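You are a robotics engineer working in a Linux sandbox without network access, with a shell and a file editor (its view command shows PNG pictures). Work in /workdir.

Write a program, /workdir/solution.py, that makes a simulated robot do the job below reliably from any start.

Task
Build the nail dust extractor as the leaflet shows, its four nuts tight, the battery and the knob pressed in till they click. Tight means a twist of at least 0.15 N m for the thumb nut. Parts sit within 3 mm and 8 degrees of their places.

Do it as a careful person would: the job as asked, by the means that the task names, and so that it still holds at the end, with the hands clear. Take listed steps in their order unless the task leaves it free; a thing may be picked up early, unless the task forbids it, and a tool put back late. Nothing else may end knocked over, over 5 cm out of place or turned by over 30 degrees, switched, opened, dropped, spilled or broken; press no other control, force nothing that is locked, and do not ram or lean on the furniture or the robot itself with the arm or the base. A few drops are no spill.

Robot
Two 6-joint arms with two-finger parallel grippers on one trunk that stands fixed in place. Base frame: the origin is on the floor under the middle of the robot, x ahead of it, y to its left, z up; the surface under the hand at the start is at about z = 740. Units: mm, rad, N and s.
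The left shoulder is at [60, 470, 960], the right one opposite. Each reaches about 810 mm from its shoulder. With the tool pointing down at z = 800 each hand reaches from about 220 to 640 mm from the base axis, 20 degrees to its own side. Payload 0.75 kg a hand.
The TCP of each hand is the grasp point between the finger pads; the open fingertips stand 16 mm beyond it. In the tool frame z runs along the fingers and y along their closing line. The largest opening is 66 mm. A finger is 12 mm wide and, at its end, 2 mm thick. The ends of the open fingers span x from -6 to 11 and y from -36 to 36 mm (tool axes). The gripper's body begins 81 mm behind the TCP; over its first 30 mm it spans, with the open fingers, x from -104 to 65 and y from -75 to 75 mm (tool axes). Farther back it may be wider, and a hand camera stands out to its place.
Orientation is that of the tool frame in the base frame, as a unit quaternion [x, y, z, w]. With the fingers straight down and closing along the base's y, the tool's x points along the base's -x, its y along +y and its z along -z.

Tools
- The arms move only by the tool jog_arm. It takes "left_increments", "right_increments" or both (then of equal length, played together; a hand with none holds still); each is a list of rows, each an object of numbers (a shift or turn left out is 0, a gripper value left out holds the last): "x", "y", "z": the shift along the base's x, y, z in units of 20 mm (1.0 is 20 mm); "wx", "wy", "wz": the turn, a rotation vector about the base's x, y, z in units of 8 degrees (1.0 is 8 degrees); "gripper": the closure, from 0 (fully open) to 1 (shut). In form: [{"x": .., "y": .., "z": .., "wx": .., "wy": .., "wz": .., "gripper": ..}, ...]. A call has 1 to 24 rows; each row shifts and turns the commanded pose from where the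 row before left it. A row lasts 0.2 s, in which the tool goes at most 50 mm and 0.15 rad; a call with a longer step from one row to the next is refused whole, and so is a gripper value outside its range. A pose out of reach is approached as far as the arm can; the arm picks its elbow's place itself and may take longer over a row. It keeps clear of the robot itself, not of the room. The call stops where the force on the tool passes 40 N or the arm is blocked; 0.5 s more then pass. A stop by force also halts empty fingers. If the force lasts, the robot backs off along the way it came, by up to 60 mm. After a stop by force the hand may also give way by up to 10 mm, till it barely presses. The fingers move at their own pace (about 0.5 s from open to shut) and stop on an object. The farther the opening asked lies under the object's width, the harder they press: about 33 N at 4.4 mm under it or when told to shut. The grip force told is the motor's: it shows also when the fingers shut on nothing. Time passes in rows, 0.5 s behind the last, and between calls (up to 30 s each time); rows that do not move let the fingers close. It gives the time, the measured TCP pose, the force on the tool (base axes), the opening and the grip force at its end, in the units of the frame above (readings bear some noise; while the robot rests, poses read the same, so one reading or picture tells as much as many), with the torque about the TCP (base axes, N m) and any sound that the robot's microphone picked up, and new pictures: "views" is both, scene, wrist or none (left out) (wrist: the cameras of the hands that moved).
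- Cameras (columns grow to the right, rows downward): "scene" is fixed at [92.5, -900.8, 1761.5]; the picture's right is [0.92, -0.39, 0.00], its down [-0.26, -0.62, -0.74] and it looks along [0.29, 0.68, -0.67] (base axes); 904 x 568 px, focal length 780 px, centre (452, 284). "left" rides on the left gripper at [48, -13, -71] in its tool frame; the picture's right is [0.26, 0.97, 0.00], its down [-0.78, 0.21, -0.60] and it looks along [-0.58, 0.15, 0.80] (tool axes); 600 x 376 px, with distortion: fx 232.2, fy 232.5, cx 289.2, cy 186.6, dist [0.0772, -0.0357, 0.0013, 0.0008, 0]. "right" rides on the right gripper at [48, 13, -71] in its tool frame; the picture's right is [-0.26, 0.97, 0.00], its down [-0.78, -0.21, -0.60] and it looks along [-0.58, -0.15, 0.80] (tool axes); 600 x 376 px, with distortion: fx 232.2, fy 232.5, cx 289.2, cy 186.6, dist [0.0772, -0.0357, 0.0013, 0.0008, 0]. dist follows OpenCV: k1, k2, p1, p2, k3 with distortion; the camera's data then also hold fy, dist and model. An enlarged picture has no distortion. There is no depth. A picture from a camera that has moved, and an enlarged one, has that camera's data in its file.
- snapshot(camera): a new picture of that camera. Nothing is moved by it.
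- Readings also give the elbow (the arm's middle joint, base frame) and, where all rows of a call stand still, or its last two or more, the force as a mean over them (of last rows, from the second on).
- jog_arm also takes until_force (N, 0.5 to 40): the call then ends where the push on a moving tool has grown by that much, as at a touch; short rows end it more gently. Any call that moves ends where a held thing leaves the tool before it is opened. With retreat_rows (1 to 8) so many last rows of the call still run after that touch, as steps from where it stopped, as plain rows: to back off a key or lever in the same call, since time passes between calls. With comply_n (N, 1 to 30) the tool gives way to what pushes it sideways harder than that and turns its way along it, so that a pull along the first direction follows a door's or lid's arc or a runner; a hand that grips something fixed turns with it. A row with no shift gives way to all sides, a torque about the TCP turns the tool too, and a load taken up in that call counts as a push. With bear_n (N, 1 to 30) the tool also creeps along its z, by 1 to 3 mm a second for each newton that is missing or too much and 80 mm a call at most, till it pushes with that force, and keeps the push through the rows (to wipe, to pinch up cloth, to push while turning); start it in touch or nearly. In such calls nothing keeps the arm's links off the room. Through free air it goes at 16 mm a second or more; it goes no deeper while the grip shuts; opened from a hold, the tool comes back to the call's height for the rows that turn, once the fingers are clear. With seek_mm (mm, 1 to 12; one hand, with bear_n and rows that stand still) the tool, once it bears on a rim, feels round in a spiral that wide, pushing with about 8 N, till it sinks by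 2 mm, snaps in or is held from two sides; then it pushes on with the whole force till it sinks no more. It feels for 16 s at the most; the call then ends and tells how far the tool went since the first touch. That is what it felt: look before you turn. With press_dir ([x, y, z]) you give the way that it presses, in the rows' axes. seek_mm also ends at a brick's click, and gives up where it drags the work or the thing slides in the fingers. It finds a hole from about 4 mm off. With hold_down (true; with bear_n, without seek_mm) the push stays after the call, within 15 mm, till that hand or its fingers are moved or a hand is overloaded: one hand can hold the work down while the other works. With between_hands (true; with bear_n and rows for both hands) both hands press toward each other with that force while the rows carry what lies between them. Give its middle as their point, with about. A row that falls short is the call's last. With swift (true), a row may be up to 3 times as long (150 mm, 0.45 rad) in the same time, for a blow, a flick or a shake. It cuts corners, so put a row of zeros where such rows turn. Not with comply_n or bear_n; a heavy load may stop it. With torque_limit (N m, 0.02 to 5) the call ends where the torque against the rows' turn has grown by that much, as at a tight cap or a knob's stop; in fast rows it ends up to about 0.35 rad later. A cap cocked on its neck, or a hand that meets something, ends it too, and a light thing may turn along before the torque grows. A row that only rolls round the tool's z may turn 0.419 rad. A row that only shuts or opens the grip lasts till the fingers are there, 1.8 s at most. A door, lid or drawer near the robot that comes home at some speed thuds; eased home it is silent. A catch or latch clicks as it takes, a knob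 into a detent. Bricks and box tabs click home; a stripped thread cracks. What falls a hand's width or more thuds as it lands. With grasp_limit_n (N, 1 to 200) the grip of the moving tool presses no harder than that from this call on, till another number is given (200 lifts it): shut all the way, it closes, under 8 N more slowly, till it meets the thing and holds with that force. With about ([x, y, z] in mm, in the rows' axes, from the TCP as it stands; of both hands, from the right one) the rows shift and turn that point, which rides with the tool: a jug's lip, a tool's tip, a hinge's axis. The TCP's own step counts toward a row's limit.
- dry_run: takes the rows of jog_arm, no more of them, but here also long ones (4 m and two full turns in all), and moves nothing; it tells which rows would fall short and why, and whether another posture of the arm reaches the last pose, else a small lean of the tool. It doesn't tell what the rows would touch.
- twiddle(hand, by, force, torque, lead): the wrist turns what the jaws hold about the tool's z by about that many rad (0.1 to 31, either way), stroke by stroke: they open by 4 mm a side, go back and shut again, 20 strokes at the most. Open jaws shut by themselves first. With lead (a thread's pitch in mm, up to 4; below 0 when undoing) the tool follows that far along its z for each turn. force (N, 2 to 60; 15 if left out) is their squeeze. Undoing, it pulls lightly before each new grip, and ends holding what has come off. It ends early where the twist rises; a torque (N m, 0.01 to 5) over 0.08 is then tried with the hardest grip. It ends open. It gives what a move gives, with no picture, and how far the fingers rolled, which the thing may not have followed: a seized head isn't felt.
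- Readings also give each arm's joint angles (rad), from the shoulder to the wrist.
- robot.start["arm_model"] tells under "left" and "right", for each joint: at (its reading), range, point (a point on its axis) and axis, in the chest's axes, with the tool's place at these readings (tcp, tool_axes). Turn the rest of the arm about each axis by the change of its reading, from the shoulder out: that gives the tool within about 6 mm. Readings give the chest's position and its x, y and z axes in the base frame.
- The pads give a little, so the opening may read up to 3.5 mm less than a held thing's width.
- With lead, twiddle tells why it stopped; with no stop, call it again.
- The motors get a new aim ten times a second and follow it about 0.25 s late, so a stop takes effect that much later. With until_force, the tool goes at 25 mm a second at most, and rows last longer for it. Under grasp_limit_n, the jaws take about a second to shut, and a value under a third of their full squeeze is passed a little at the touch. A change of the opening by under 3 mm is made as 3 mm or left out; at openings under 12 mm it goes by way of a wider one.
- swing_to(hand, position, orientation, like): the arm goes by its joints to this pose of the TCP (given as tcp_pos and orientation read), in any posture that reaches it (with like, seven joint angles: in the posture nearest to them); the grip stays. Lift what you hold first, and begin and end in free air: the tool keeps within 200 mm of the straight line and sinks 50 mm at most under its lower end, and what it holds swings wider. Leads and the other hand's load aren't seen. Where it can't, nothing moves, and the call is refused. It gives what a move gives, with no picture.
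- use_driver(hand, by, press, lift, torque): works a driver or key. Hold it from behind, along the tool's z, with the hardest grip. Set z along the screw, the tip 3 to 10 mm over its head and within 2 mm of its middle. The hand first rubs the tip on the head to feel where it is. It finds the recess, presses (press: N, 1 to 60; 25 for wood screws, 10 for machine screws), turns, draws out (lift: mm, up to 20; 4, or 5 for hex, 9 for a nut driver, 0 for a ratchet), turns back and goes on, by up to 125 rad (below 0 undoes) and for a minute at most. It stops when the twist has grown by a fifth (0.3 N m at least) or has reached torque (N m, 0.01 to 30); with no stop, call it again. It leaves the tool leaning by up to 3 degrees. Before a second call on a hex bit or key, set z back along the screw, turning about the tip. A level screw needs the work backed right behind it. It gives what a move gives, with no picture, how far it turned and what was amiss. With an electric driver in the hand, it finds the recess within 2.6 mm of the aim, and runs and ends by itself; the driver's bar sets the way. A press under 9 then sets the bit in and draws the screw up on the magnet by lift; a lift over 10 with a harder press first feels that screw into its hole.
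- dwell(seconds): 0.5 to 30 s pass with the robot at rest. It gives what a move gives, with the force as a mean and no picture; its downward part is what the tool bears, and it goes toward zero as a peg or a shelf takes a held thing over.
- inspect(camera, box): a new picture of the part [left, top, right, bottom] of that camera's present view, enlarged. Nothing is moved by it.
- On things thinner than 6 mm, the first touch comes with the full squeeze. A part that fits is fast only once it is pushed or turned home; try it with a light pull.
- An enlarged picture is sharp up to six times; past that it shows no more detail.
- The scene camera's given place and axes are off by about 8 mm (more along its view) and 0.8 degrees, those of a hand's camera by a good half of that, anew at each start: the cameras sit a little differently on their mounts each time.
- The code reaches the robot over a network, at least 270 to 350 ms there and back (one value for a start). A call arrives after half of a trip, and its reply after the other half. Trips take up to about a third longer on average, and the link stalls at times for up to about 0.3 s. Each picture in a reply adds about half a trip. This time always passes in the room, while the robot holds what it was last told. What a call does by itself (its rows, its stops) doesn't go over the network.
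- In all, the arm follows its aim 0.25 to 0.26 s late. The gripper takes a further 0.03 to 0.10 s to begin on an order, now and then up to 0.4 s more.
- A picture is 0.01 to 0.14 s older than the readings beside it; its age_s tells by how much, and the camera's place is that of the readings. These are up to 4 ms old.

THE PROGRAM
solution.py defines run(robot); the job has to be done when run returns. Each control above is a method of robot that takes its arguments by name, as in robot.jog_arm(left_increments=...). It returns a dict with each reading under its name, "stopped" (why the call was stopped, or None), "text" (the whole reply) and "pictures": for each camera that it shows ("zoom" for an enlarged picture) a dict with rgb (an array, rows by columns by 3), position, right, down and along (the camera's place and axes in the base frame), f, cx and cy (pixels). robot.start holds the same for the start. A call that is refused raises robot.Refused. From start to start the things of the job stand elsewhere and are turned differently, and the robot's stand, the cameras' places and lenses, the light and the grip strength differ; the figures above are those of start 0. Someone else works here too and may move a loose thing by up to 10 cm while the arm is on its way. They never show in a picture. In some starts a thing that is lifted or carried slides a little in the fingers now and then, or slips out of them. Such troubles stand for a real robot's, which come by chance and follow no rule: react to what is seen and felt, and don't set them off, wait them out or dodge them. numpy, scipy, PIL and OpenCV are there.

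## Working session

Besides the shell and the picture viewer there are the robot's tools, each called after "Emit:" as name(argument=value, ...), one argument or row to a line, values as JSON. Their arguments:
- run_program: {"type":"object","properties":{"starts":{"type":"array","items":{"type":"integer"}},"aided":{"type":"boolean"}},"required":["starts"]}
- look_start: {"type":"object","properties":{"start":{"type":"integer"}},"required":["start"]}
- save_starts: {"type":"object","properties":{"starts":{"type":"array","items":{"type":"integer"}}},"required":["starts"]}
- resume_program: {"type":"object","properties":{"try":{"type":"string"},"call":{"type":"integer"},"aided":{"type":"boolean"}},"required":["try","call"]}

Start 0 reads:
time: 0.0
left_tcp_pos: [368.3, 198.4, 1044.1]
left_orientation: [0.001, 1.0, 0.003, -0.003]
left_ft_force: [0.0, 0.3, 0.8]
left_ft_torque: [0.05, 0.01, -0.07]
left_finger_gap: 66.1
left_grasp_force: 0.1
left_joint angles: [0.723, 0.182, 0.0, 1.391, -0.002, 1.58, 0.721]
left_elbow: [145.0, 394.9, 1243.9]
right_tcp_pos: [281.6, -69.1, 1048.6]
right_orientation: [-0.001, 1.0, -0.006, -0.003]
right_ft_force: [-1.0, 0.9, 0.4]
right_ft_torque: [0.0, 0.03, 0.03]
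right_finger_gap: 66.1
right_grasp_force: 0.0
right_joint angles: [1.066, 0.363, 0.0, 1.11, 0.0, 1.682, 1.063]
right_elbow: [138.9, -327.8, 1219.0]
chest position: [-0.1, 0.0, 960.0]
chest axes: [[1.0, 0.0, 0.0], [0.0, 1.0, 0.0], [0.0, 0.0, 1.0]]
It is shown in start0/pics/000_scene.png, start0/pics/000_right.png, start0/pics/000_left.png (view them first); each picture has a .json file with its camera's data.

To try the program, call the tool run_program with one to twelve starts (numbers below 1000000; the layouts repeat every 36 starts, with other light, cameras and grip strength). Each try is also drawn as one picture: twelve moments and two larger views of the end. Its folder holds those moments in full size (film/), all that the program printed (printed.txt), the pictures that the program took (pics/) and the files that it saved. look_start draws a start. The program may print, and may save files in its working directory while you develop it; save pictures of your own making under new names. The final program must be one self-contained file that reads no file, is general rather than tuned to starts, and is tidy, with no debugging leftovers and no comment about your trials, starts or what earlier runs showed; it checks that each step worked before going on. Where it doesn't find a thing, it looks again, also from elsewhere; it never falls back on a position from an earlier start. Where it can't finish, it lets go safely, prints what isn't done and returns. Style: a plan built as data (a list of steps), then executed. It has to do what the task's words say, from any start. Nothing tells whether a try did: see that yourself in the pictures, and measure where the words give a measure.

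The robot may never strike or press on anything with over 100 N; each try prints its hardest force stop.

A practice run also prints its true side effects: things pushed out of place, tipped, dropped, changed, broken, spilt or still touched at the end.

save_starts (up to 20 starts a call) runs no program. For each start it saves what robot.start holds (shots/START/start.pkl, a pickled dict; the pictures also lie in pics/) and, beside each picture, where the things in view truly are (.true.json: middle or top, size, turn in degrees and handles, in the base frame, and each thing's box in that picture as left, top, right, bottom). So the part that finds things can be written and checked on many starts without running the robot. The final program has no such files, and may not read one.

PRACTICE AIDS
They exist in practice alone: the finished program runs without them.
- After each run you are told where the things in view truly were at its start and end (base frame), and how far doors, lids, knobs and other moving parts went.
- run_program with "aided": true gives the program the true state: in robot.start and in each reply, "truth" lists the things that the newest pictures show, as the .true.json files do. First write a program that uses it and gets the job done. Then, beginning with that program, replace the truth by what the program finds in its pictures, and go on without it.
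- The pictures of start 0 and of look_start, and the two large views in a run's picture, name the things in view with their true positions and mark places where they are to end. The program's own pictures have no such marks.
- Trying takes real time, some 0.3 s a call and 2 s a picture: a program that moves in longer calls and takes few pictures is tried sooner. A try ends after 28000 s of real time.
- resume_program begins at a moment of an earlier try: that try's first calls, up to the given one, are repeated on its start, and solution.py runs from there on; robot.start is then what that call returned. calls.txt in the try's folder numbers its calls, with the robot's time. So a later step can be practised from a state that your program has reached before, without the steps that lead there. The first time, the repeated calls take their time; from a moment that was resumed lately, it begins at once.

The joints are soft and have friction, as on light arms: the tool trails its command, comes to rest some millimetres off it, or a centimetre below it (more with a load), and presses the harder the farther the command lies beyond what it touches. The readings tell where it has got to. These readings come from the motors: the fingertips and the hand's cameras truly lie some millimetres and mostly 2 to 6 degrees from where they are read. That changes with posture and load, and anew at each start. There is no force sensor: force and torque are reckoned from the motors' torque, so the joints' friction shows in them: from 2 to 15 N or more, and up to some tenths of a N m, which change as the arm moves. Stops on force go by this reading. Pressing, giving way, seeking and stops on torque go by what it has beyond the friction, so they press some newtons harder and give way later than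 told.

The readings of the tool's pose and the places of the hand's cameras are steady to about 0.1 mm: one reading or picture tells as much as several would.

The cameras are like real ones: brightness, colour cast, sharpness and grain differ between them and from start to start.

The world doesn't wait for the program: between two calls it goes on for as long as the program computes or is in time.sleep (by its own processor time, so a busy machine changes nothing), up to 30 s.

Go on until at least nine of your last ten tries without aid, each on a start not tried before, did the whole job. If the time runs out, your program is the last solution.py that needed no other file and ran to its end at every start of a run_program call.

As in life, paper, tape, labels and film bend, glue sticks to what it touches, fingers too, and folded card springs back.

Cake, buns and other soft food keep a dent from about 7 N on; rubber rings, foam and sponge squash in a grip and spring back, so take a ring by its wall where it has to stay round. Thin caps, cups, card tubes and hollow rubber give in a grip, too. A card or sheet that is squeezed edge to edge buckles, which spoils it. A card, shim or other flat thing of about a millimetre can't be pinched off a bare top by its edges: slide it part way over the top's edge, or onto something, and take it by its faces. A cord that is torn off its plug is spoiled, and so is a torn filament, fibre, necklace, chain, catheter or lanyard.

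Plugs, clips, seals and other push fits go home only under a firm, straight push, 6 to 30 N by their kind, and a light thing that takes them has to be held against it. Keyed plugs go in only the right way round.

```bash
cd /workdir; ls -laR . | head -50; cat start0/pics/*.json; nproc; python3 -c "import cv2, numpy, scipy; print(cv2.__version__, numpy.__version__, scipy.__version__)"
```

```text
.:
total 16
drwxr-xr-x  4 agent agent 4096 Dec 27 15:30 .
drwxr-xr-x 22 root  root  4096 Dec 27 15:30 ..
drwxr-xr-x  2 agent agent 4096 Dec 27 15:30 pics
drwxr-xr-x  3 agent agent 4096 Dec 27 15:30 start0

./pics:
total 8
drwxr-xr-x 2 agent agent 4096 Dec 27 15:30 .
drwxr-xr-x 4 agent agent 4096 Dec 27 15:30 ..

./start0:
total 12
drwxr-xr-x 3 agent agent 4096 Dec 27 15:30 .
drwxr-xr-x 4 agent agent 4096 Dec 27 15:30 ..
drwxr-xr-x 2 agent agent 4096 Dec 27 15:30 pics

./start0/pics:
total 1332
drwxr-xr-x 2 agent agent   4096 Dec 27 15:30 .
drwxr-xr-x 3 agent agent   4096 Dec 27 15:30 ..
-rw-r--r-- 1 agent agent    272 Jan  1  1970 000_left.json
-rw-r--r-- 1 agent agent 359514 Jan  1  1970 000_left.png
-rw-r--r-- 1 agent agent    275 Jan  1  1970 000_right.json
-rw-r--r-- 1 agent agent 280229 Jan  1  1970 000_right.png
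-rw-r--r-- 1 agent agent    194 Jan  1  1970 000_scene.json
-rw-r--r-- 1 agent agent 697003 Jan  1  1970 000_scene.png
{"position": [319.8, 185.1, 1115.1], "right": [-0.2546, 0.967, 0.0095], "down": [0.7798, 0.1995, 0.5934], "along": [0.572, 0.1586, -0.8048], "f": 232.2, "cx": 289.2, "cy": 186.6, "fy": 232.5, "dist": [0.0772, -0.0357, 0.0013, 0.0008, 0], "model": "radial", "age_s": 0.019}{"position": [233.0, -54.8, 1118.9], "right": [0.2546, 0.9669, -0.0127], "down": [0.7794, -0.1975, 0.5945], "along": [0.5724, -0.1613, -0.804], "f": 232.2, "cx": 289.2, "cy": 186.6, "fy": 232.5, "dist": [0.0772, -0.0357, 0.0013, 0.0008, 0], "model": "radial", "age_s": 0.025}{"position": [92.5, -900.8, 1761.5], "right": [0.9218, -0.3876, 0.0], "down": [-0.2612, -0.6213, -0.7387], "along": [0.2863, 0.681, -0.674], "f": 780.3, "cx": 452.0, "cy": 284.0, "age_s": 0.076}2
4.12.0 2.3.5 1.16.1
```

View /workdir/start0/pics/000_scene.png

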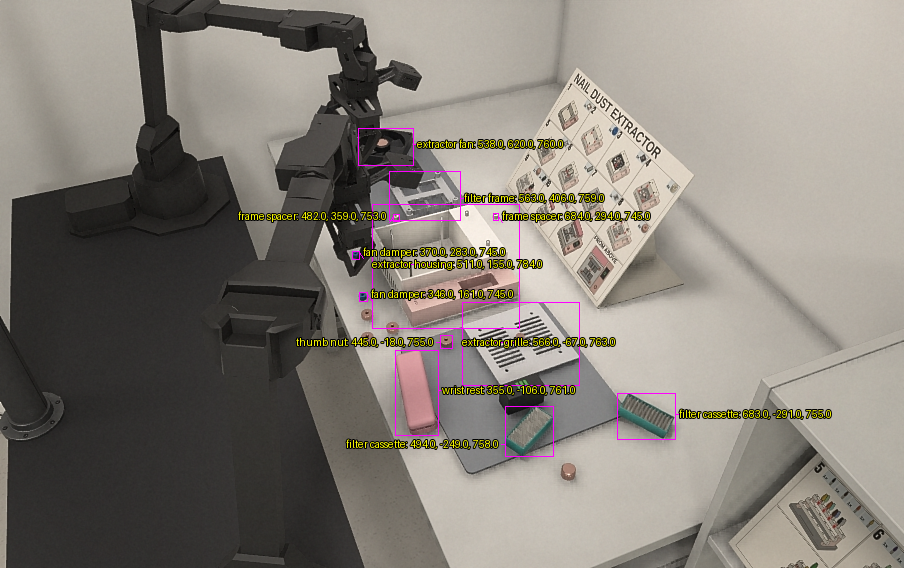

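View /workdir/start0/pics/000_right.png

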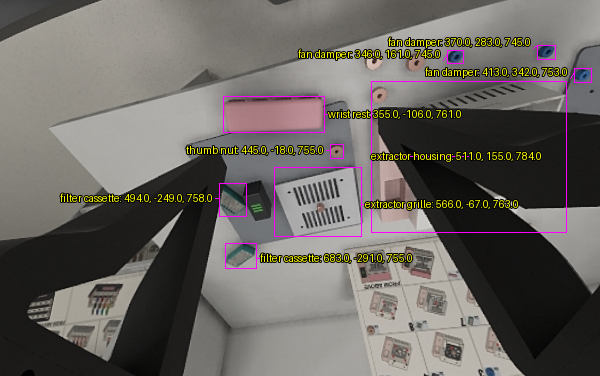

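View /workdir/start0/pics/000_left.png

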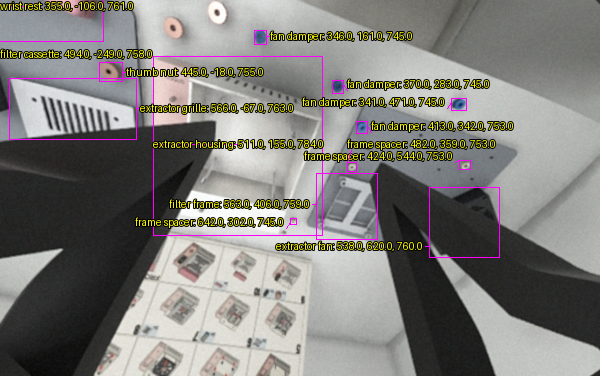

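Emit:
save_starts(
  starts=[0,1,2,3,4,5,6,7,8,9,10,11,12,13,14,15,16,17,18,19],
)

```text
shots/0: start.pkl, pics/000_scene.true.json, pics/000_right.true.json, pics/000_left.true.json
shots/1: start.pkl, pics/000_scene.true.json, pics/000_right.true.json, pics/000_left.true.json
shots/2: start.pkl, pics/000_scene.true.json, pics/000_right.true.json, pics/000_left.true.json
shots/3: start.pkl, pics/000_scene.true.json, pics/000_right.true.json, pics/000_left.true.json
shots/4: start.pkl, pics/000_scene.true.json, pics/000_right.true.json, pics/000_left.true.json
shots/5: start.pkl, pics/000_scene.true.json, pics/000_right.true.json, pics/000_left.true.json
shots/6: start.pkl, pics/000_scene.true.json, pics/000_right.true.json, pics/000_left.true.json
shots/7: start.pkl, pics/000_scene.true.json, pics/000_right.true.json, pics/000_left.true.json
shots/8: start.pkl, pics/000_scene.true.json, pics/000_right.true.json, pics/000_left.true.json
shots/9: start.pkl, pics/000_scene.true.json, pics/000_right.true.json, pics/000_left.true.json
shots/10: start.pkl, pics/000_scene.true.json, pics/000_right.true.json, pics/000_left.true.json
shots/11: start.pkl, pics/000_scene.true.json, pics/000_right.true.json, pics/000_left.true.json
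shots/12: start.pkl, pics/000_scene.true.json, pics/000_right.true.json, pics/000_left.true.json
shots/13: start.pkl, pics/000_scene.true.json, pics/000_right.true.json, pics/000_left.true.json
shots/14: start.pkl, pics/000_scene.true.json, pics/000_right.true.json, pics/000_left.true.json
shots/15: start.pkl, pics/000_scene.true.json, pics/000_right.true.json, pics/000_left.true.json
shots/16: start.pkl, pics/000_scene.true.json, pics/000_right.true.json, pics/000_left.true.json
shots/17: start.pkl, pics/000_scene.true.json, pics/000_right.true.json, pics/000_left.true.json
shots/18: start.pkl, pics/000_scene.true.json, pics/000_right.true.json, pics/000_left.true.json
shots/19: start.pkl, pics/000_scene.true.json, pics/000_right.true.json, pics/000_left.true.json
```

```bash
cd /workdir; ls -R shots/0; for c in scene left right; do echo $c; cat shots/0/pics/000_$c.true.json; echo; done; python3 -c "
import pickle
d=pickle.load(open('shots/0/start.pkl','rb'))
for k,v in d.items():
    if k=='pictures':
        for c,p in v.items(): print(c,{a:(b if a!='rgb' else b.shape) for a,b in p.items()})
    else: print(k,v)
"
```

```text
shots/0:
pics
start.pkl

shots/0/pics:
000_left.json
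000_left.png
000_left.true.json
000_right.json
000_right.png
000_right.true.json
000_scene.json
000_scene.png
000_scene.true.json
scene
{"time_s": 0.0, "things": [{"name": "extractor housing", "centre": [511.0, 155.0, 784.0], "size": [216.0, 214.0, 89.0], "yaw": -89.0, "tilt": 0, "foot_top_z": [740.0, 829.0], "box": [372, 204, 519, 328]}, {"name": "fan damper", "centre": [341.0, 471.0, 745.0], "size": [15.0, 14.0, 10.0], "yaw": 39.0, "tilt": 0, "foot_top_z": [740.0, 750.0]}, {"name": "frame spacer", "centre": [684.0, 294.0, 745.0], "size": [12.0, 11.0, 10.0], "yaw": -134.0, "tilt": 0, "foot_top_z": [740.0, 750.0], "box": [493, 213, 498, 220]}, {"name": "fan damper", "centre": [413.0, 342.0, 753.0], "size": [15.0, 14.0, 10.0], "yaw": -103.0, "tilt": 0, "foot_top_z": [748.0, 758.0]}, {"name": "frame spacer", "centre": [642.0, 302.0, 745.0], "size": [12.0, 11.0, 10.0], "yaw": -24.0, "tilt": 0, "foot_top_z": [740.0, 750.0]}, {"name": "fan damper", "centre": [346.0, 161.0, 745.0], "size": [15.0, 14.0, 10.0], "yaw": 131.0, "tilt": 0, "foot_top_z": [740.0, 750.0], "box": [359, 292, 367, 301]}, {"name": "frame spacer", "centre": [424.0, 544.0, 753.0], "size": [12.0, 11.0, 10.0], "yaw": -102.0, "tilt": 0, "foot_top_z": [748.0, 758.0]}, {"name": "fan damper", "centre": [370.0, 283.0, 745.0], "size": [15.0, 14.0, 10.0], "yaw": 19.0, "tilt": 0, "foot_top_z": [740.0, 750.0], "box": [352, 251, 359, 259]}, {"name": "frame spacer", "centre": [482.0, 359.0, 753.0], "size": [12.0, 11.0, 10.0], "yaw": -69.0, "tilt": 0, "foot_top_z": [748.0, 758.0], "box": [393, 214, 399, 221]}, {"name": "extractor fan", "centre": [538.0, 620.0, 760.0], "size": [120.0, 120.0, 25.0], "yaw": -126.0, "tilt": 0, "foot_top_z": [748.0, 773.0], "box": [358, 128, 413, 165]}, {"name": "filter frame", "centre": [563.0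, 406.0, 759.0], "size": [120.0, 120.0, 23.0], "yaw": -90.0, "tilt": 0, "foot_top_z": [748.0, 771.0], "box": [389, 171, 460, 220]}, {"name": "filter cassette", "centre": [494.0, -249.0, 758.0], "size": [36.0, 82.0, 20.0], "yaw": 118.0, "tilt": 0, "foot_top_z": [748.0, 768.0], "box": [505, 406, 553, 456]}, {"name": "filter cassette", "centre": [683.0, -291.0, 755.0], "size": [36.0, 82.0, 20.0], "yaw": -144.0, "tilt": 7, "foot_top_z": [740.0, 770.0], "box": [617, 393, 675, 439]}, {"name": "extractor grille", "centre": [566.0, -67.0, 763.0], "size": [154.0, 154.0, 15.0], "yaw": -88.0, "tilt": 0, "foot_top_z": [756.0, 771.0], "box": [462, 302, 579, 385]}, {"name": "wrist rest", "centre": [355.0, -106.0, 761.0], "size": [152.0, 46.0, 30.0], "yaw": -101.0, "tilt": 9, "foot_top_z": [740.0, 782.0], "box": [395, 350, 438, 435]}, {"name": "thumb nut", "centre": [445.0, -18.0, 755.0], "size": [22.0, 21.0, 14.0], "yaw": 148.0, "tilt": 0, "foot_top_z": [748.0, 762.0], "box": [440, 335, 452, 348]}]}
left
{"time_s": 0.0, "things": [{"name": "extractor housing", "centre": [511.0, 155.0, 784.0], "size": [216.0, 214.0, 89.0], "yaw": -89.0, "tilt": 0, "foot_top_z": [740.0, 829.0], "box": [153, 56, 322, 235]}, {"name": "fan damper", "centre": [341.0, 471.0, 745.0], "size": [15.0, 14.0, 10.0], "yaw": 39.0, "tilt": 0, "foot_top_z": [740.0, 750.0], "box": [451, 98, 466, 110]}, {"name": "frame spacer", "centre": [684.0, 294.0, 745.0], "size": [12.0, 11.0, 10.0], "yaw": -134.0, "tilt": 0, "foot_top_z": [740.0, 750.0]}, {"name": "fan damper", "centre": [413.0, 342.0, 753.0], "size": [15.0, 14.0, 10.0], "yaw": -103.0, "tilt": 0, "foot_top_z": [748.0, 758.0], "box": [356, 121, 367, 133]}, {"name": "frame spacer", "centre": [642.0, 302.0, 745.0], "size": [12.0, 11.0, 10.0], "yaw": -24.0, "tilt": 0,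 "foot_top_z": [740.0, 750.0], "box": [290, 218, 296, 224]}, {"name": "fan damper", "centre": [346.0, 161.0, 745.0], "size": [15.0, 14.0, 10.0], "yaw": 131.0, "tilt": 0, "foot_top_z": [740.0, 750.0], "box": [254, 30, 266, 44]}, {"name": "frame spacer", "centre": [424.0, 544.0, 753.0], "size": [12.0, 11.0, 10.0], "yaw": -102.0, "tilt": 0, "foot_top_z": [748.0, 758.0], "box": [459, 160, 470, 169]}, {"name": "fan damper", "centre": [370.0, 283.0, 745.0], "size": [15.0, 14.0, 10.0], "yaw": 19.0, "tilt": 0, "foot_top_z": [740.0, 750.0], "box": [332, 80, 343, 93]}, {"name": "frame spacer", "centre": [482.0, 359.0, 753.0], "size": [12.0, 11.0, 10.0], "yaw": -69.0, "tilt": 0, "foot_top_z": [748.0, 758.0], "box": [347, 162, 356, 171]}, {"name": "extractor fan", "centre": [538.0, 620.0, 760.0], "size": [120.0, 120.0, 25.0], "yaw": -126.0, "tilt": 0, "foot_top_z": [748.0, 773.0], "box": [429, 187, 499, 257]}, {"name": "filter frame", "centre": [563.0, 406.0, 759.0], "size": [120.0, 120.0, 23.0], "yaw": -90.0, "tilt": 0, "foot_top_z": [748.0, 771.0], "box": [316, 173, 377, 239]}, {"name": "filter cassette", "centre": [494.0, -249.0, 758.0], "size": [36.0, 82.0, 20.0], "yaw": 118.0, "tilt": 0, "foot_top_z": [748.0, 768.0], "box": [-66, 25, -31, 105]}, {"name": "filter cassette", "centre": [683.0, -291.0, 755.0], "size": [36.0, 82.0, 20.0], "yaw": -144.0, "tilt": 7, "foot_top_z": [740.0, 770.0]}, {"name": "extractor grille", "centre": [566.0, -67.0, 763.0], "size": [154.0, 154.0, 15.0], "yaw": -88.0, "tilt": 0, "foot_top_z": [756.0, 771.0], "box": [9, 78, 136, 139]}, {"name": "wrist rest", "centre": [355.0, -106.0, 761.0], "size": [152.0, 46.0, 30.0], "yaw": -101.0, "tilt": 9, "foot_top_z": [740.0, 782.0], "box": [-44, -70, 103, 41]}, {"name": "thumb nut", "centre": [445.0, -18.0, 755.0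], "size": [22.0, 21.0, 14.0], "yaw": 148.0, "tilt": 0, "foot_top_z": [748.0, 762.0], "box": [99, 62, 122, 81]}]}
right
{"time_s": 0.0, "things": [{"name": "extractor housing", "centre": [511.0, 155.0, 784.0], "size": [216.0, 214.0, 89.0], "yaw": -89.0, "tilt": 0, "foot_top_z": [740.0, 829.0], "box": [371, 81, 566, 232]}, {"name": "fan damper", "centre": [341.0, 471.0, 745.0], "size": [15.0, 14.0, 10.0], "yaw": 39.0, "tilt": 0, "foot_top_z": [740.0, 750.0]}, {"name": "frame spacer", "centre": [684.0, 294.0, 745.0], "size": [12.0, 11.0, 10.0], "yaw": -134.0, "tilt": 0, "foot_top_z": [740.0, 750.0]}, {"name": "fan damper", "centre": [413.0, 342.0, 753.0], "size": [15.0, 14.0, 10.0], "yaw": -103.0, "tilt": 0, "foot_top_z": [748.0, 758.0], "box": [574, 68, 591, 82]}, {"name": "frame spacer", "centre": [642.0, 302.0, 745.0], "size": [12.0, 11.0, 10.0], "yaw": -24.0, "tilt": 0, "foot_top_z": [740.0, 750.0]}, {"name": "fan damper", "centre": [346.0, 161.0, 745.0], "size": [15.0, 14.0, 10.0], "yaw": 131.0, "tilt": 0, "foot_top_z": [740.0, 750.0], "box": [447, 50, 463, 63]}, {"name": "frame spacer", "centre": [424.0, 544.0, 753.0], "size": [12.0, 11.0, 10.0], "yaw": -102.0, "tilt": 0, "foot_top_z": [748.0, 758.0]}, {"name": "fan damper", "centre": [370.0, 283.0, 745.0], "size": [15.0, 14.0, 10.0], "yaw": 19.0, "tilt": 0, "foot_top_z": [740.0, 750.0], "box": [537, 45, 555, 59]}, {"name": "frame spacer", "centre": [482.0, 359.0, 753.0], "size": [12.0, 11.0, 10.0], "yaw": -69.0, "tilt": 0, "foot_top_z": [748.0, 758.0]}, {"name": "extractor fan", "centre": [538.0, 620.0, 760.0], "size": [120.0, 120.0, 25.0], "yaw": -126.0, "tilt": 0, "foot_top_z": [748.0, 773.0]}, {"name": "filter frame", "centre": [563.0, 406.0, 759.0], "size": [120.0, 120.0, 23.0], "yaw": -90.0, "tilt": 0, "foot_top_z":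 [748.0, 771.0]}, {"name": "filter cassette", "centre": [494.0, -249.0, 758.0], "size": [36.0, 82.0, 20.0], "yaw": 118.0, "tilt": 0, "foot_top_z": [748.0, 768.0], "box": [219, 183, 246, 216]}, {"name": "filter cassette", "centre": [683.0, -291.0, 755.0], "size": [36.0, 82.0, 20.0], "yaw": -144.0, "tilt": 7, "foot_top_z": [740.0, 770.0], "box": [225, 243, 256, 268]}, {"name": "extractor grille", "centre": [566.0, -67.0, 763.0], "size": [154.0, 154.0, 15.0], "yaw": -88.0, "tilt": 0, "foot_top_z": [756.0, 771.0], "box": [274, 167, 361, 236]}, {"name": "wrist rest", "centre": [355.0, -106.0, 761.0], "size": [152.0, 46.0, 30.0], "yaw": -101.0, "tilt": 9, "foot_top_z": [740.0, 782.0], "box": [223, 96, 324, 132]}, {"name": "thumb nut", "centre": [445.0, -18.0, 755.0], "size": [22.0, 21.0, 14.0], "yaw": 148.0, "tilt": 0, "foot_top_z": [748.0, 762.0], "box": [330, 144, 343, 158]}]}
stopped None
text time: 0.0
left_tcp_pos: [368.3, 198.4, 1044.1]
left_orientation: [0.001, 1.0, 0.003, -0.003]
left_ft_force: [0.0, 0.3, 0.8]
left_ft_torque: [0.05, 0.01, -0.07]
left_finger_gap: 66.1
left_grasp_force: 0.1
left_joint angles: [0.723, 0.182, 0.0, 1.391, -0.002, 1.58, 0.721]
left_elbow: [145.0, 394.9, 1243.9]
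right_tcp_pos: [281.6, -69.1, 1048.6]
right_orientation: [-0.001, 1.0, -0.006, -0.003]
right_ft_force: [-1.0, 0.9, 0.4]
right_ft_torque: [0.0, 0.03, 0.03]
right_finger_gap: 66.1
right_grasp_force: 0.0
right_joint angles: [1.066, 0.363, 0.0, 1.11, 0.0, 1.682, 1.063]
right_elbow: [138.9, -327.8, 1219.0]
chest position: [-0.1, 0.0, 960.0]
chest axes: [[1.0, 0.0, 0.0], [0.0, 1.0, 0.0], [0.0, 0.0, 1.0]]
time 0.0
left_tcp_pos [368.3, 198.4, 1044.1]
left_orientation [0.001, 1.0, 0.003, -0.003]
left_ft_force [0.0, 0.3, 0.8]
left_ft_torque [0.05, 0.01, -0.07]
left_finger_gap 66.1
left_grasp_force 0.1
left_joint angles [0.723, 0.182, 0.0, 1.391, -0.002, 1.58, 0.721]
left_elbow [145.0, 394.9, 1243.9]
right_tcp_pos [281.6, -69.1, 1048.6]
right_orientation [-0.001, 1.0, -0.006, -0.003]
right_ft_force [-1.0, 0.9, 0.4]
right_ft_torque [0.0, 0.03, 0.03]
right_finger_gap 66.1
right_grasp_force 0.0
right_joint angles [1.066, 0.363, 0.0, 1.11, 0.0, 1.682, 1.063]
right_elbow [138.9, -327.8, 1219.0]
chest position [-0.1, 0.0, 960.0]
chest axes [[1.0, 0.0, 0.0], [0.0, 1.0, 0.0], [0.0, 0.0, 1.0]]
scene {'position': array([  92.5, -900.8, 1761.5]), 'right': array([ 0.9218, -0.3876,  0.    ]), 'down': array([-0.2612, -0.6213, -0.7387]), 'along': array([ 0.2863,  0.681 , -0.674 ]), 'f': 780.3, 'cx': 452.0, 'cy': 284.0, 'age_s': 0.076, 'rgb': (568, 904, 3)}
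right {'position': array([ 233. ,  -54.8, 1118.9]), 'right': array([ 0.2546,  0.9669, -0.0127]), 'down': array([ 0.7794, -0.1975,  0.5945]), 'along': array([ 0.5724, -0.1613, -0.804 ]), 'f': 232.2, 'cx': 289.2, 'cy': 186.6, 'fy': 232.5, 'dist': array([ 0.0772, -0.0357,  0.0013,  0.0008,  0.    ]), 'model': 'radial', 'age_s': 0.025, 'rgb': (376, 600, 3)}
left {'position': array([ 319.8,  185.1, 1115.1]), 'right': array([-0.2546,  0.967 ,  0.0095]), 'down': array([0.7798, 0.1995, 0.5934]), 'along': array([ 0.572 ,  0.1586, -0.8048]), 'f': 232.2, 'cx': 289.2, 'cy': 186.6, 'fy': 232.5, 'dist': array([ 0.0772, -0.0357,  0.0013,  0.0008,  0.    ]), 'model': 'radial', 'age_s': 0.019, 'rgb': (376, 600, 3)}
arm_model {'left': {'at': [0.72257, 0.18169, 0.0, 1.39103, -0.00105, 1.57935, 0.72047], 'range': [[-3.05433, 3.05433], [-1.81514, 1.22173], [0.0, 0.0], [0.03491, 3.10669], [-3.05433, 3.05433], [-1.8326, 2.19911], [-3.05433, 3.05433]], 'point': [[60.0, 470.0, -48.0], [60.0, 470.0, 0.0], [60.0, 470.0, 0.0], [144.6, 395.4, 284.3], [294.6, 263.1, 283.9], [369.6, 197.0, 283.7], [368.9, 197.8, 179.0]], 'axis': [[0.0, 0.0, -1.0], [0.6614, 0.7501, 0.0], [0.0, 0.0, 0.0], [0.6614, 0.7501, 0.0], [-0.7501, 0.6614, 0.0019], [0.6614, 0.7501, 0.001], [0.0072, -0.0077, 0.9999]], 'slides': [False, False, False, False, False, False, False], 'tcp': [368.3, 198.5, 84.0], 'tool_axes': [[-1.0, 0.0013, 0.0064], [0.0013, 1.0, 0.0076], [-0.0064, 0.0077, -1.0]]}, 'right': {'at': [1.0657, 0.3632, 0.0, 1.11055, 0.0, 1.68232, 1.06325], 'range': [[-3.05433, 3.05433], [-1.81514, 1.22173], [0.0, 0.0], [0.03491, 3.10669], [-3.05433, 3.05433], [-1.8326, 2.19911], [-3.05433, 3.05433]], 'point': [[60.0, -470.0, -48.1], [60.0, -470.0, 0.0], [60.0, -470.0, 0.0], [138.5, -328.0, 259.3], [234.8, -153.8, 278.7], [283.0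, -66.7, 288.3], [282.3, -68.0, 183.6]], 'axis': [[0.0, 0.0, 1.0], [-0.8751, 0.4839, 0.0], [0.0, 0.0, 0.0], [-0.8751, 0.4839, 0.0], [0.4816, 0.871, 0.0969], [-0.8751, 0.4839, 0.0001], [-0.0071, -0.0126, -0.9999]], 'slides': [False, False, False, False, False, False, False], 'tcp': [281.7, -69.2, 88.6], 'tool_axes': [[-1.0, -0.0016, 0.0063], [-0.0017, 0.9999, -0.0126], [-0.0063, -0.0126, -0.9999]]}}
```

Emit:
save_starts(
  starts=[20,21,22,23,24,25,26,27,28,29,30,31,32,33,34,35],
)

```text
shots/20: start.pkl, pics/000_scene.true.json, pics/000_right.true.json, pics/000_left.true.json
shots/21: start.pkl, pics/000_scene.true.json, pics/000_right.true.json, pics/000_left.true.json
shots/22: start.pkl, pics/000_scene.true.json, pics/000_right.true.json, pics/000_left.true.json
shots/23: start.pkl, pics/000_scene.true.json, pics/000_right.true.json, pics/000_left.true.json
shots/24: start.pkl, pics/000_scene.true.json, pics/000_right.true.json, pics/000_left.true.json
shots/25: start.pkl, pics/000_scene.true.json, pics/000_right.true.json, pics/000_left.true.json
shots/26: start.pkl, pics/000_scene.true.json, pics/000_right.true.json, pics/000_left.true.json
shots/27: start.pkl, pics/000_scene.true.json, pics/000_right.true.json, pics/000_left.true.json
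shots/28: start.pkl, pics/000_scene.true.json, pics/000_right.true.json, pics/000_left.true.json
shots/29: start.pkl, pics/000_scene.true.json, pics/000_right.true.json, pics/000_left.true.json
shots/30: start.pkl, pics/000_scene.true.json, pics/000_right.true.json, pics/000_left.true.json
shots/31: start.pkl, pics/000_scene.true.json, pics/000_right.true.json, pics/000_left.true.json
shots/32: start.pkl, pics/000_scene.true.json, pics/000_right.true.json, pics/000_left.true.json
shots/33: start.pkl, pics/000_scene.true.json, pics/000_right.true.json, pics/000_left.true.json
shots/34: start.pkl, pics/000_scene.true.json, pics/000_right.true.json, pics/000_left.true.json
shots/35: start.pkl, pics/000_scene.true.json, pics/000_right.true.json, pics/000_left.true.json
```

```bash
cd /workdir; cat > solution.py <<'E'
def run(robot):
    for box in ([490,60,700,310],[540,60,690,160],[500,110,650,210],[560,130,710,230],[500,170,650,270],[540,210,690,310],
                [360,190,530,330],[340,110,490,230],[380,300,600,490],[540,380,690,490],[340,240,480,360]):
        r=robot.inspect(camera='scene',box=box)
        print(r['text'][:300], {k:v for k,v in r['pictures']['zoom'].items() if k!='rgb'}, r['pictures']['zoom']['rgb'].shape)
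    r=robot.inspect(camera='left',box=[100,230,320,376])
    print(r['text'][:300], {k:v for k,v in r['pictures']['zoom'].items() if k!='rgb'}, r['pictures']['zoom']['rgb'].shape)
E
```

```text
(no output)
```

Emit:
run_program(
  starts=[0],
  aided=true,
)

```text
start 0: the program ran to its end; ended at 7 s after 12 calls; force stops 0; side effects: none; picture: runs/003_start0/film.png
truly, at the start (base frame, mm): extractor housing middle [511.0, 155.0, 784.0], turned -89.0 degrees; fan damper middle [341.0, 471.0, 745.0], turned 39.0 degrees; frame spacer middle [684.0, 294.0, 745.0], turned -134.0 degrees; fan damper middle [413.0, 342.0, 753.0], turned -103.0 degrees; frame spacer middle [642.0, 302.0, 745.0], turned -24.0 degrees; fan damper middle [346.0, 161.0, 745.0], turned 131.0 degrees; frame spacer middle [424.0, 544.0, 753.0], turned -102.0 degrees; fan damper middle [370.0, 283.0, 745.0], turned 19.0 degrees; frame spacer middle [482.0, 359.0, 753.0], turned -69.0 degrees; extractor fan middle [538.0, 620.0, 760.0], turned -126.0 degrees; filter frame middle [563.0, 406.0, 759.0], turned -90.0 degrees; filter cassette middle [494.0, -249.0, 758.0], turned 118.0 degrees; filter cassette middle [683.0, -291.0, 755.0], turned -144.0 degrees; extractor grille middle [566.0, -67.0, 763.0], turned -88.0 degrees; wrist rest middle [355.0, -106.0, 761.0], turned -101.0 degrees; thumb nut middle [445.0, -18.0, 755.0], turned 148.0 degrees
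truly, at the end (base frame, mm): extractor housing middle [511.0, 155.0, 784.0], turned -89.0 degrees; fan damper middle [341.0, 471.0, 745.0], turned 39.0 degrees; frame spacer middle [684.0, 294.0, 745.0], turned -134.0 degrees; fan damper middle [413.0, 342.0, 753.0], turned -103.0 degrees; frame spacer middle [642.0, 302.0, 745.0], turned -24.0 degrees; fan damper middle [346.0, 161.0, 745.0], turned 131.0 degrees; frame spacer middle [424.0, 544.0, 753.0], turned -102.0 degrees; fan damper middle [370.0, 283.0, 745.0], turned 19.0 degrees; frame spacer middle [482.0, 359.0, 753.0], turned -69.0 degrees; extractor fan middle [538.0, 620.0, 760.0], turned -126.0 degrees; filter frame middle [563.0, 406.0, 759.0], turned -90.0 degrees; filter cassette middle [494.0, -249.0, 758.0], turned 118.0 degrees; filter cassette middle [683.0, -291.0, 755.0], turned -144.0 degrees; extractor grille middle [566.0, -67.0, 763.0], turned -88.0 degrees; wrist rest middle [355.0, -106.0, 761.0], turned -101.0 degrees; thumb nut middle [445.0, -18.0, 755.0], turned 148.0 degrees
612, -0.6213, -0.7387]), 'along': array([ 0.2863,  0.681 , -0.674 ]), 'f': 4432.0, 'cx': -587.4, 'cy': 874.7, 'age_s': 0.08} (568, 904, 3)
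5.68 times; it has an f, cx and cy of its own {'position': array([  92.5, -900.8, 1761.5]), 'right': array([ 0.9218, -0.3876,  0.    ]), 'down': array([-0.2612, -0.6213, -0.7387]), 'along': array([ 0.2863,  0.681 , -0.674 ]), 'f': 4432.0, 'cx': -246.6, 'cy': 647.5, 'age_s': 0.098} (568, 904, 3)
5.68 times; it has an f, cx and cy of its own {'position': array([  92.5, -900.8, 1761.5]), 'right': array([ 0.9218, -0.3876,  0.    ]), 'down': array([-0.2612, -0.6213, -0.7387]), 'along': array([ 0.2863,  0.681 , -0.674 ]), 'f': 4432.0, 'cx': -473.8, 'cy': 420.3, 'age_s': 0.117} (568, 904, 3)
4.06 times; it has an f, cx and cy of its own {'position': array([  92.5, -900.8, 1761.5]), 'right': array([ 0.9218, -0.3876,  0.    ]), 'down': array([-0.2612, -0.6213, -0.7387]), 'along': array([ 0.2863,  0.681 , -0.674 ]), 'f': 3165.7, 'cx': 480.4, 'cy': 381.4, 'age_s': 0.115} (568, 904, 3)
4.73 times; it has an f, cx and cy of its own {'position': array([  92.5, -900.8, 1761.5]), 'right': array([ 0.9218, -0.3876,  0.    ]), 'down': array([-0.2612, -0.6213, -0.7387]), 'along': array([ 0.2863,  0.681 , -0.674 ]), 'f': 3693.3, 'cx': 627.1, 'cy': 823.6, 'age_s': 0.098} (568, 904, 3)
2.99 times; it has an f, cx and cy of its own {'position': array([  92.5, -900.8, 1761.5]), 'right': array([ 0.9218, -0.3876,  0.    ]), 'down': array([-0.2612, -0.6213, -0.7387]), 'along': array([ 0.2863,  0.681 , -0.674 ]), 'f': 2332.6, 'cx': 338.4, 'cy': -47.8, 'age_s': 0.126} (568, 904, 3)
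5.16 times; it has an f, cx and cy of its own {'position': array([  92.5, -900.8, 1761.5]), 'right': array([ 0.9218, -0.3876,  0.    ]), 'down': array([-0.2612, -0.6213, -0.7387]), 'along': array([ 0.2863,  0.681 , -0.674 ]), 'f': 4029.1, 'cx': -389.7, 'cy': -495.7, 'age_s': 0.078} (568, 904, 3)
4.73 times; it has an f, cx and cy of its own {'position': array([  92.5, -900.8, 1761.5]), 'right': array([ 0.9218, -0.3876,  0.    ]), 'down': array([-0.2612, -0.6213, -0.7387]), 'along': array([ 0.2863,  0.681 , -0.674 ]), 'f': 3693.3, 'cx': 650.8, 'cy': 208.3, 'age_s': 0.087} (568, 904, 3)
2.68 times; it has an f, cx and cy of its own {'position': array([ 319.9,  185.1, 1115.3]), 'right': array([-0.2549,  0.9669,  0.0088]), 'down': array([0.7799, 0.2002, 0.5929]), 'along': array([ 0.5716,  0.158 , -0.8052]), 'f': 622.0, 'cx': 504.1, 'cy': -111.8, 'age_s': 0.025} (377, 600, 3)
```

```bash
cd /workdir; ls -R runs/003_start0; cat runs/003_start0/calls.txt
```

```text
runs/003_start0:
calls.txt
film
film.png
pics
printed.txt
solution.py

runs/003_start0/film:
00_0s.png
01_0s.png
02_0s.png
03_5s.png
04_5s.png
05_5s.png
06_5s.png
07_5s.png
08_5s.png
09_7s.png
10_7s.png
11_7s.png

runs/003_start0/pics:
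000_left.json
000_left.png
000_right.json
000_right.png
000_scene.json
000_scene.png
001_zoom.json
001_zoom.png
002_zoom.json
002_zoom.png
003_zoom.json
003_zoom.png
004_zoom.json
004_zoom.png
005_zoom.json
005_zoom.png
006_zoom.json
006_zoom.png
007_zoom.json
007_zoom.png
008_zoom.json
008_zoom.png
009_zoom.json
009_zoom.png
010_zoom.json
010_zoom.png
012_zoom.json
012_zoom.png
013_zoom.json
013_zoom.png
1 0.2 s inspect
2 0.8 s inspect
3 1.4 s inspect
4 1.9 s inspect
5 2.5 s inspect
6 3.0 s inspect
7 3.6 s inspect
8 4.1 s inspect
9 4.7 s inspect
10 5.2 s inspect
11 5.8 s inspect
12 6.3 s inspect
```

View /workdir/runs/003_start0/pics/001_zoom.png

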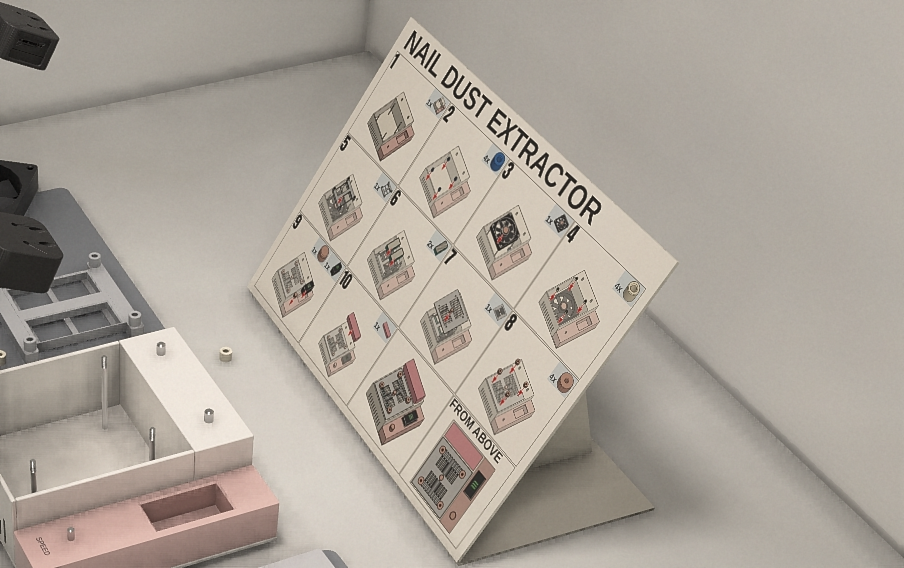

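View /workdir/runs/003_start0/pics/004_zoom.png

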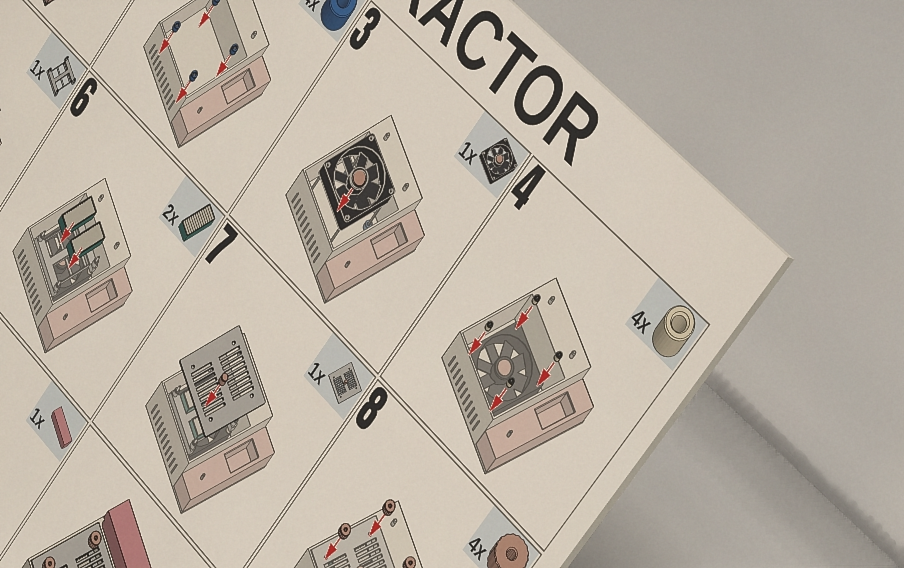

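View /workdir/runs/003_start0/pics/007_zoom.png

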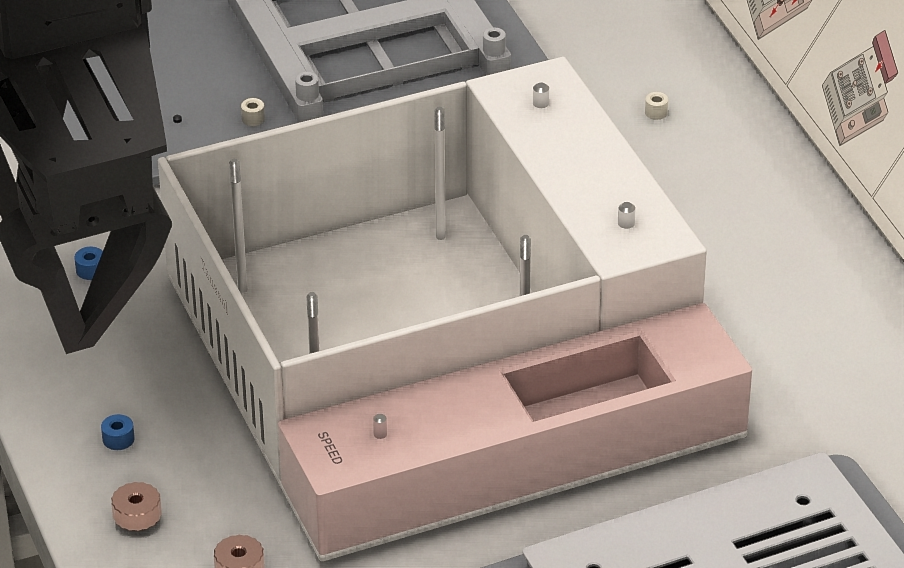

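View /workdir/runs/003_start0/pics/008_zoom.png

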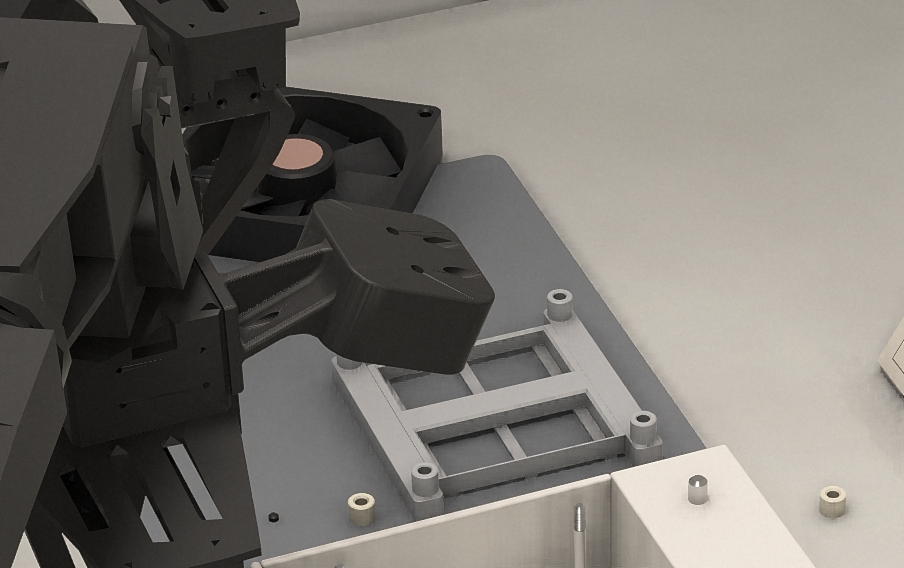

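View /workdir/runs/003_start0/pics/009_zoom.png

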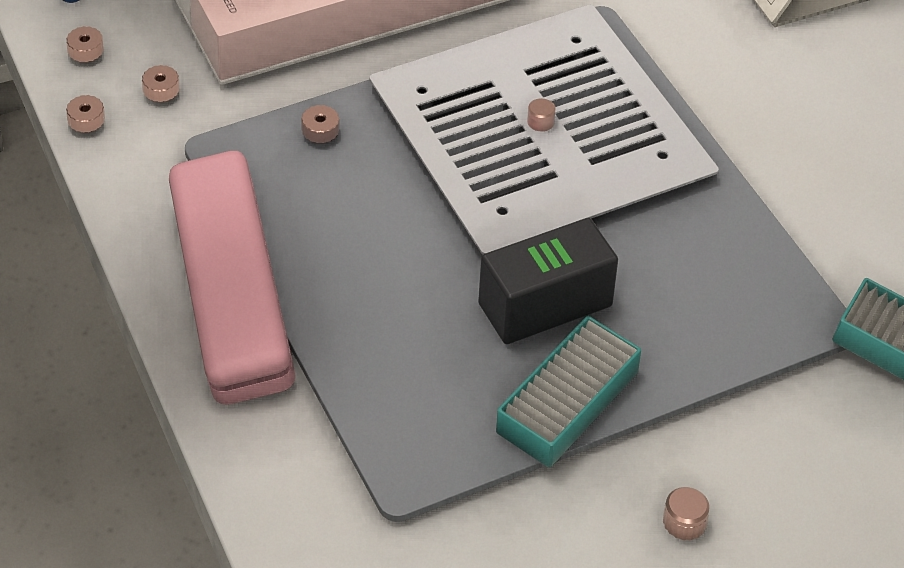

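View /workdir/runs/003_start0/film.png

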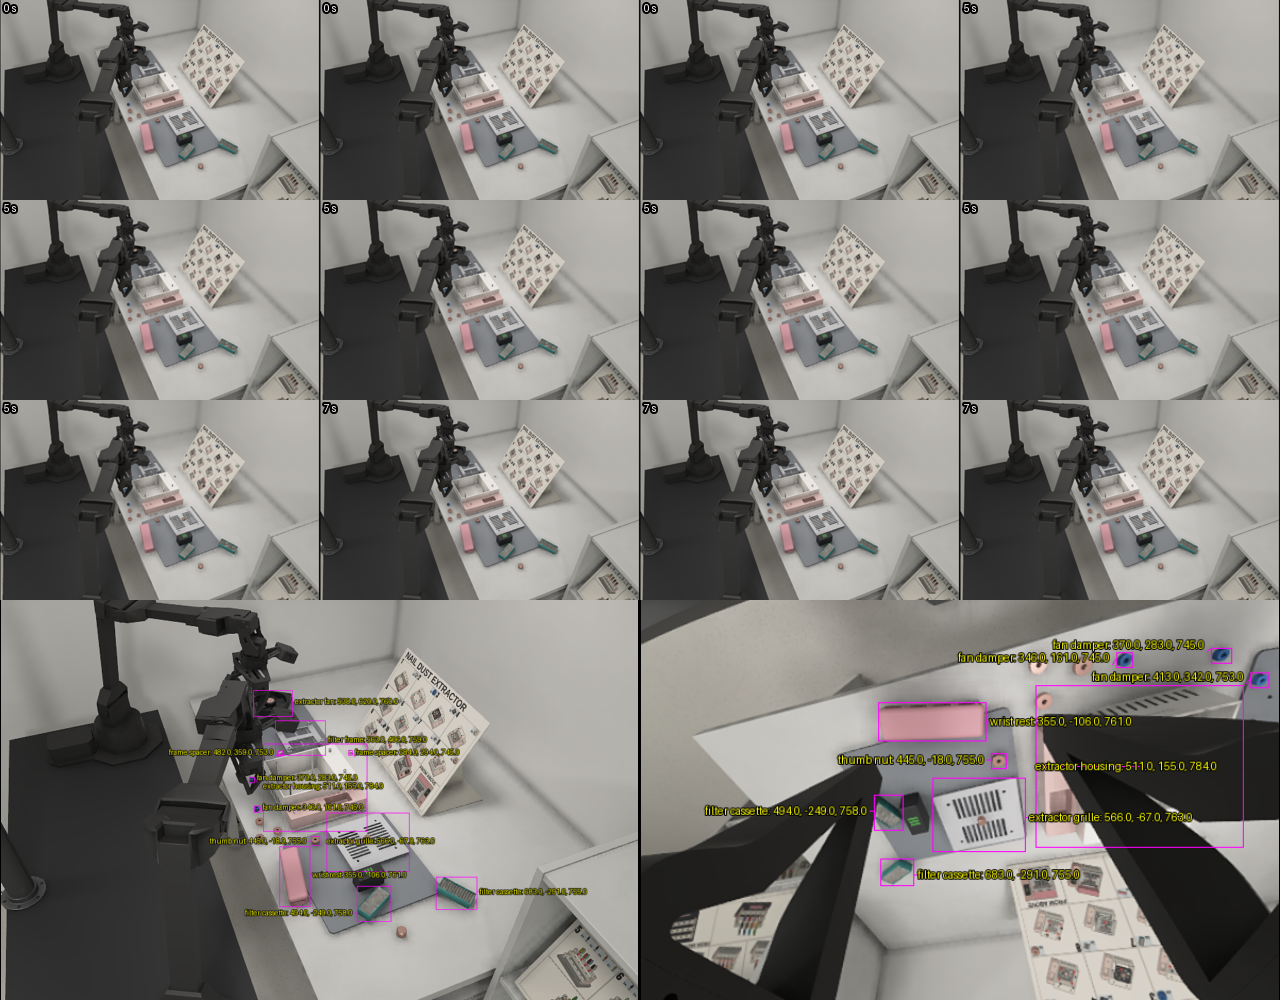

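```bash
cd /workdir; mkdir -p dev out; cat > dev/rect.py <<'E'
import cv2, json, numpy as np
d='runs/003_start0/pics/'
c1=json.load(open(d+'001_zoom.json'))
src=np.float32([[411,18],[677,263],[456,562],[248,291]])
n=(src-[c1['cx'],c1['cy']])/c1['f']
W,H=1600,1400
out=np.zeros((H,W,3),np.float32); wt=np.zeros((H,W,1),np.float32)
for i in range(1,7):
    c=json.load(open(d+'%03d_zoom.json'%i)); im=cv2.imread(d+'%03d_zoom.png'%i)
    p=np.float32(n*c['f']+[c['cx'],c['cy']])
    M=cv2.getPerspectiveTransform(p,np.float32([[0,0],[W,0],[W,H],[0,H]]))
    w=cv2.warpPerspective(im,M,(W,H),flags=cv2.INTER_CUBIC).astype(np.float32)
    m=cv2.erode(cv2.warpPerspective(np.ones(im.shape[:2],np.uint8),M,(W,H)),np.ones((9,9)))[...,None]*(0.01 if i==1 else 1)
    out+=w*m; wt+=m
cv2.imwrite('out/leaflet.png',out/np.maximum(wt,1e-6))
ims=[cv2.resize(cv2.imread(f'shots/{i}/pics/000_scene.png'),None,fx=.55,fy=.55,interpolation=cv2.INTER_AREA) for i in range(36)]
for k in range(3):
    cv2.imwrite(f'out/all{k}.png',np.vstack([np.hstack(ims[k*12+r*3:k*12+r*3+3]) for r in range(4)]))
E
python3 dev/rect.py
```

```text
[ WARN:0@0.401] global loadsave.cpp:1063 imwrite_ Unsupported depth image for selected encoder is fallbacked to CV_8U.
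```

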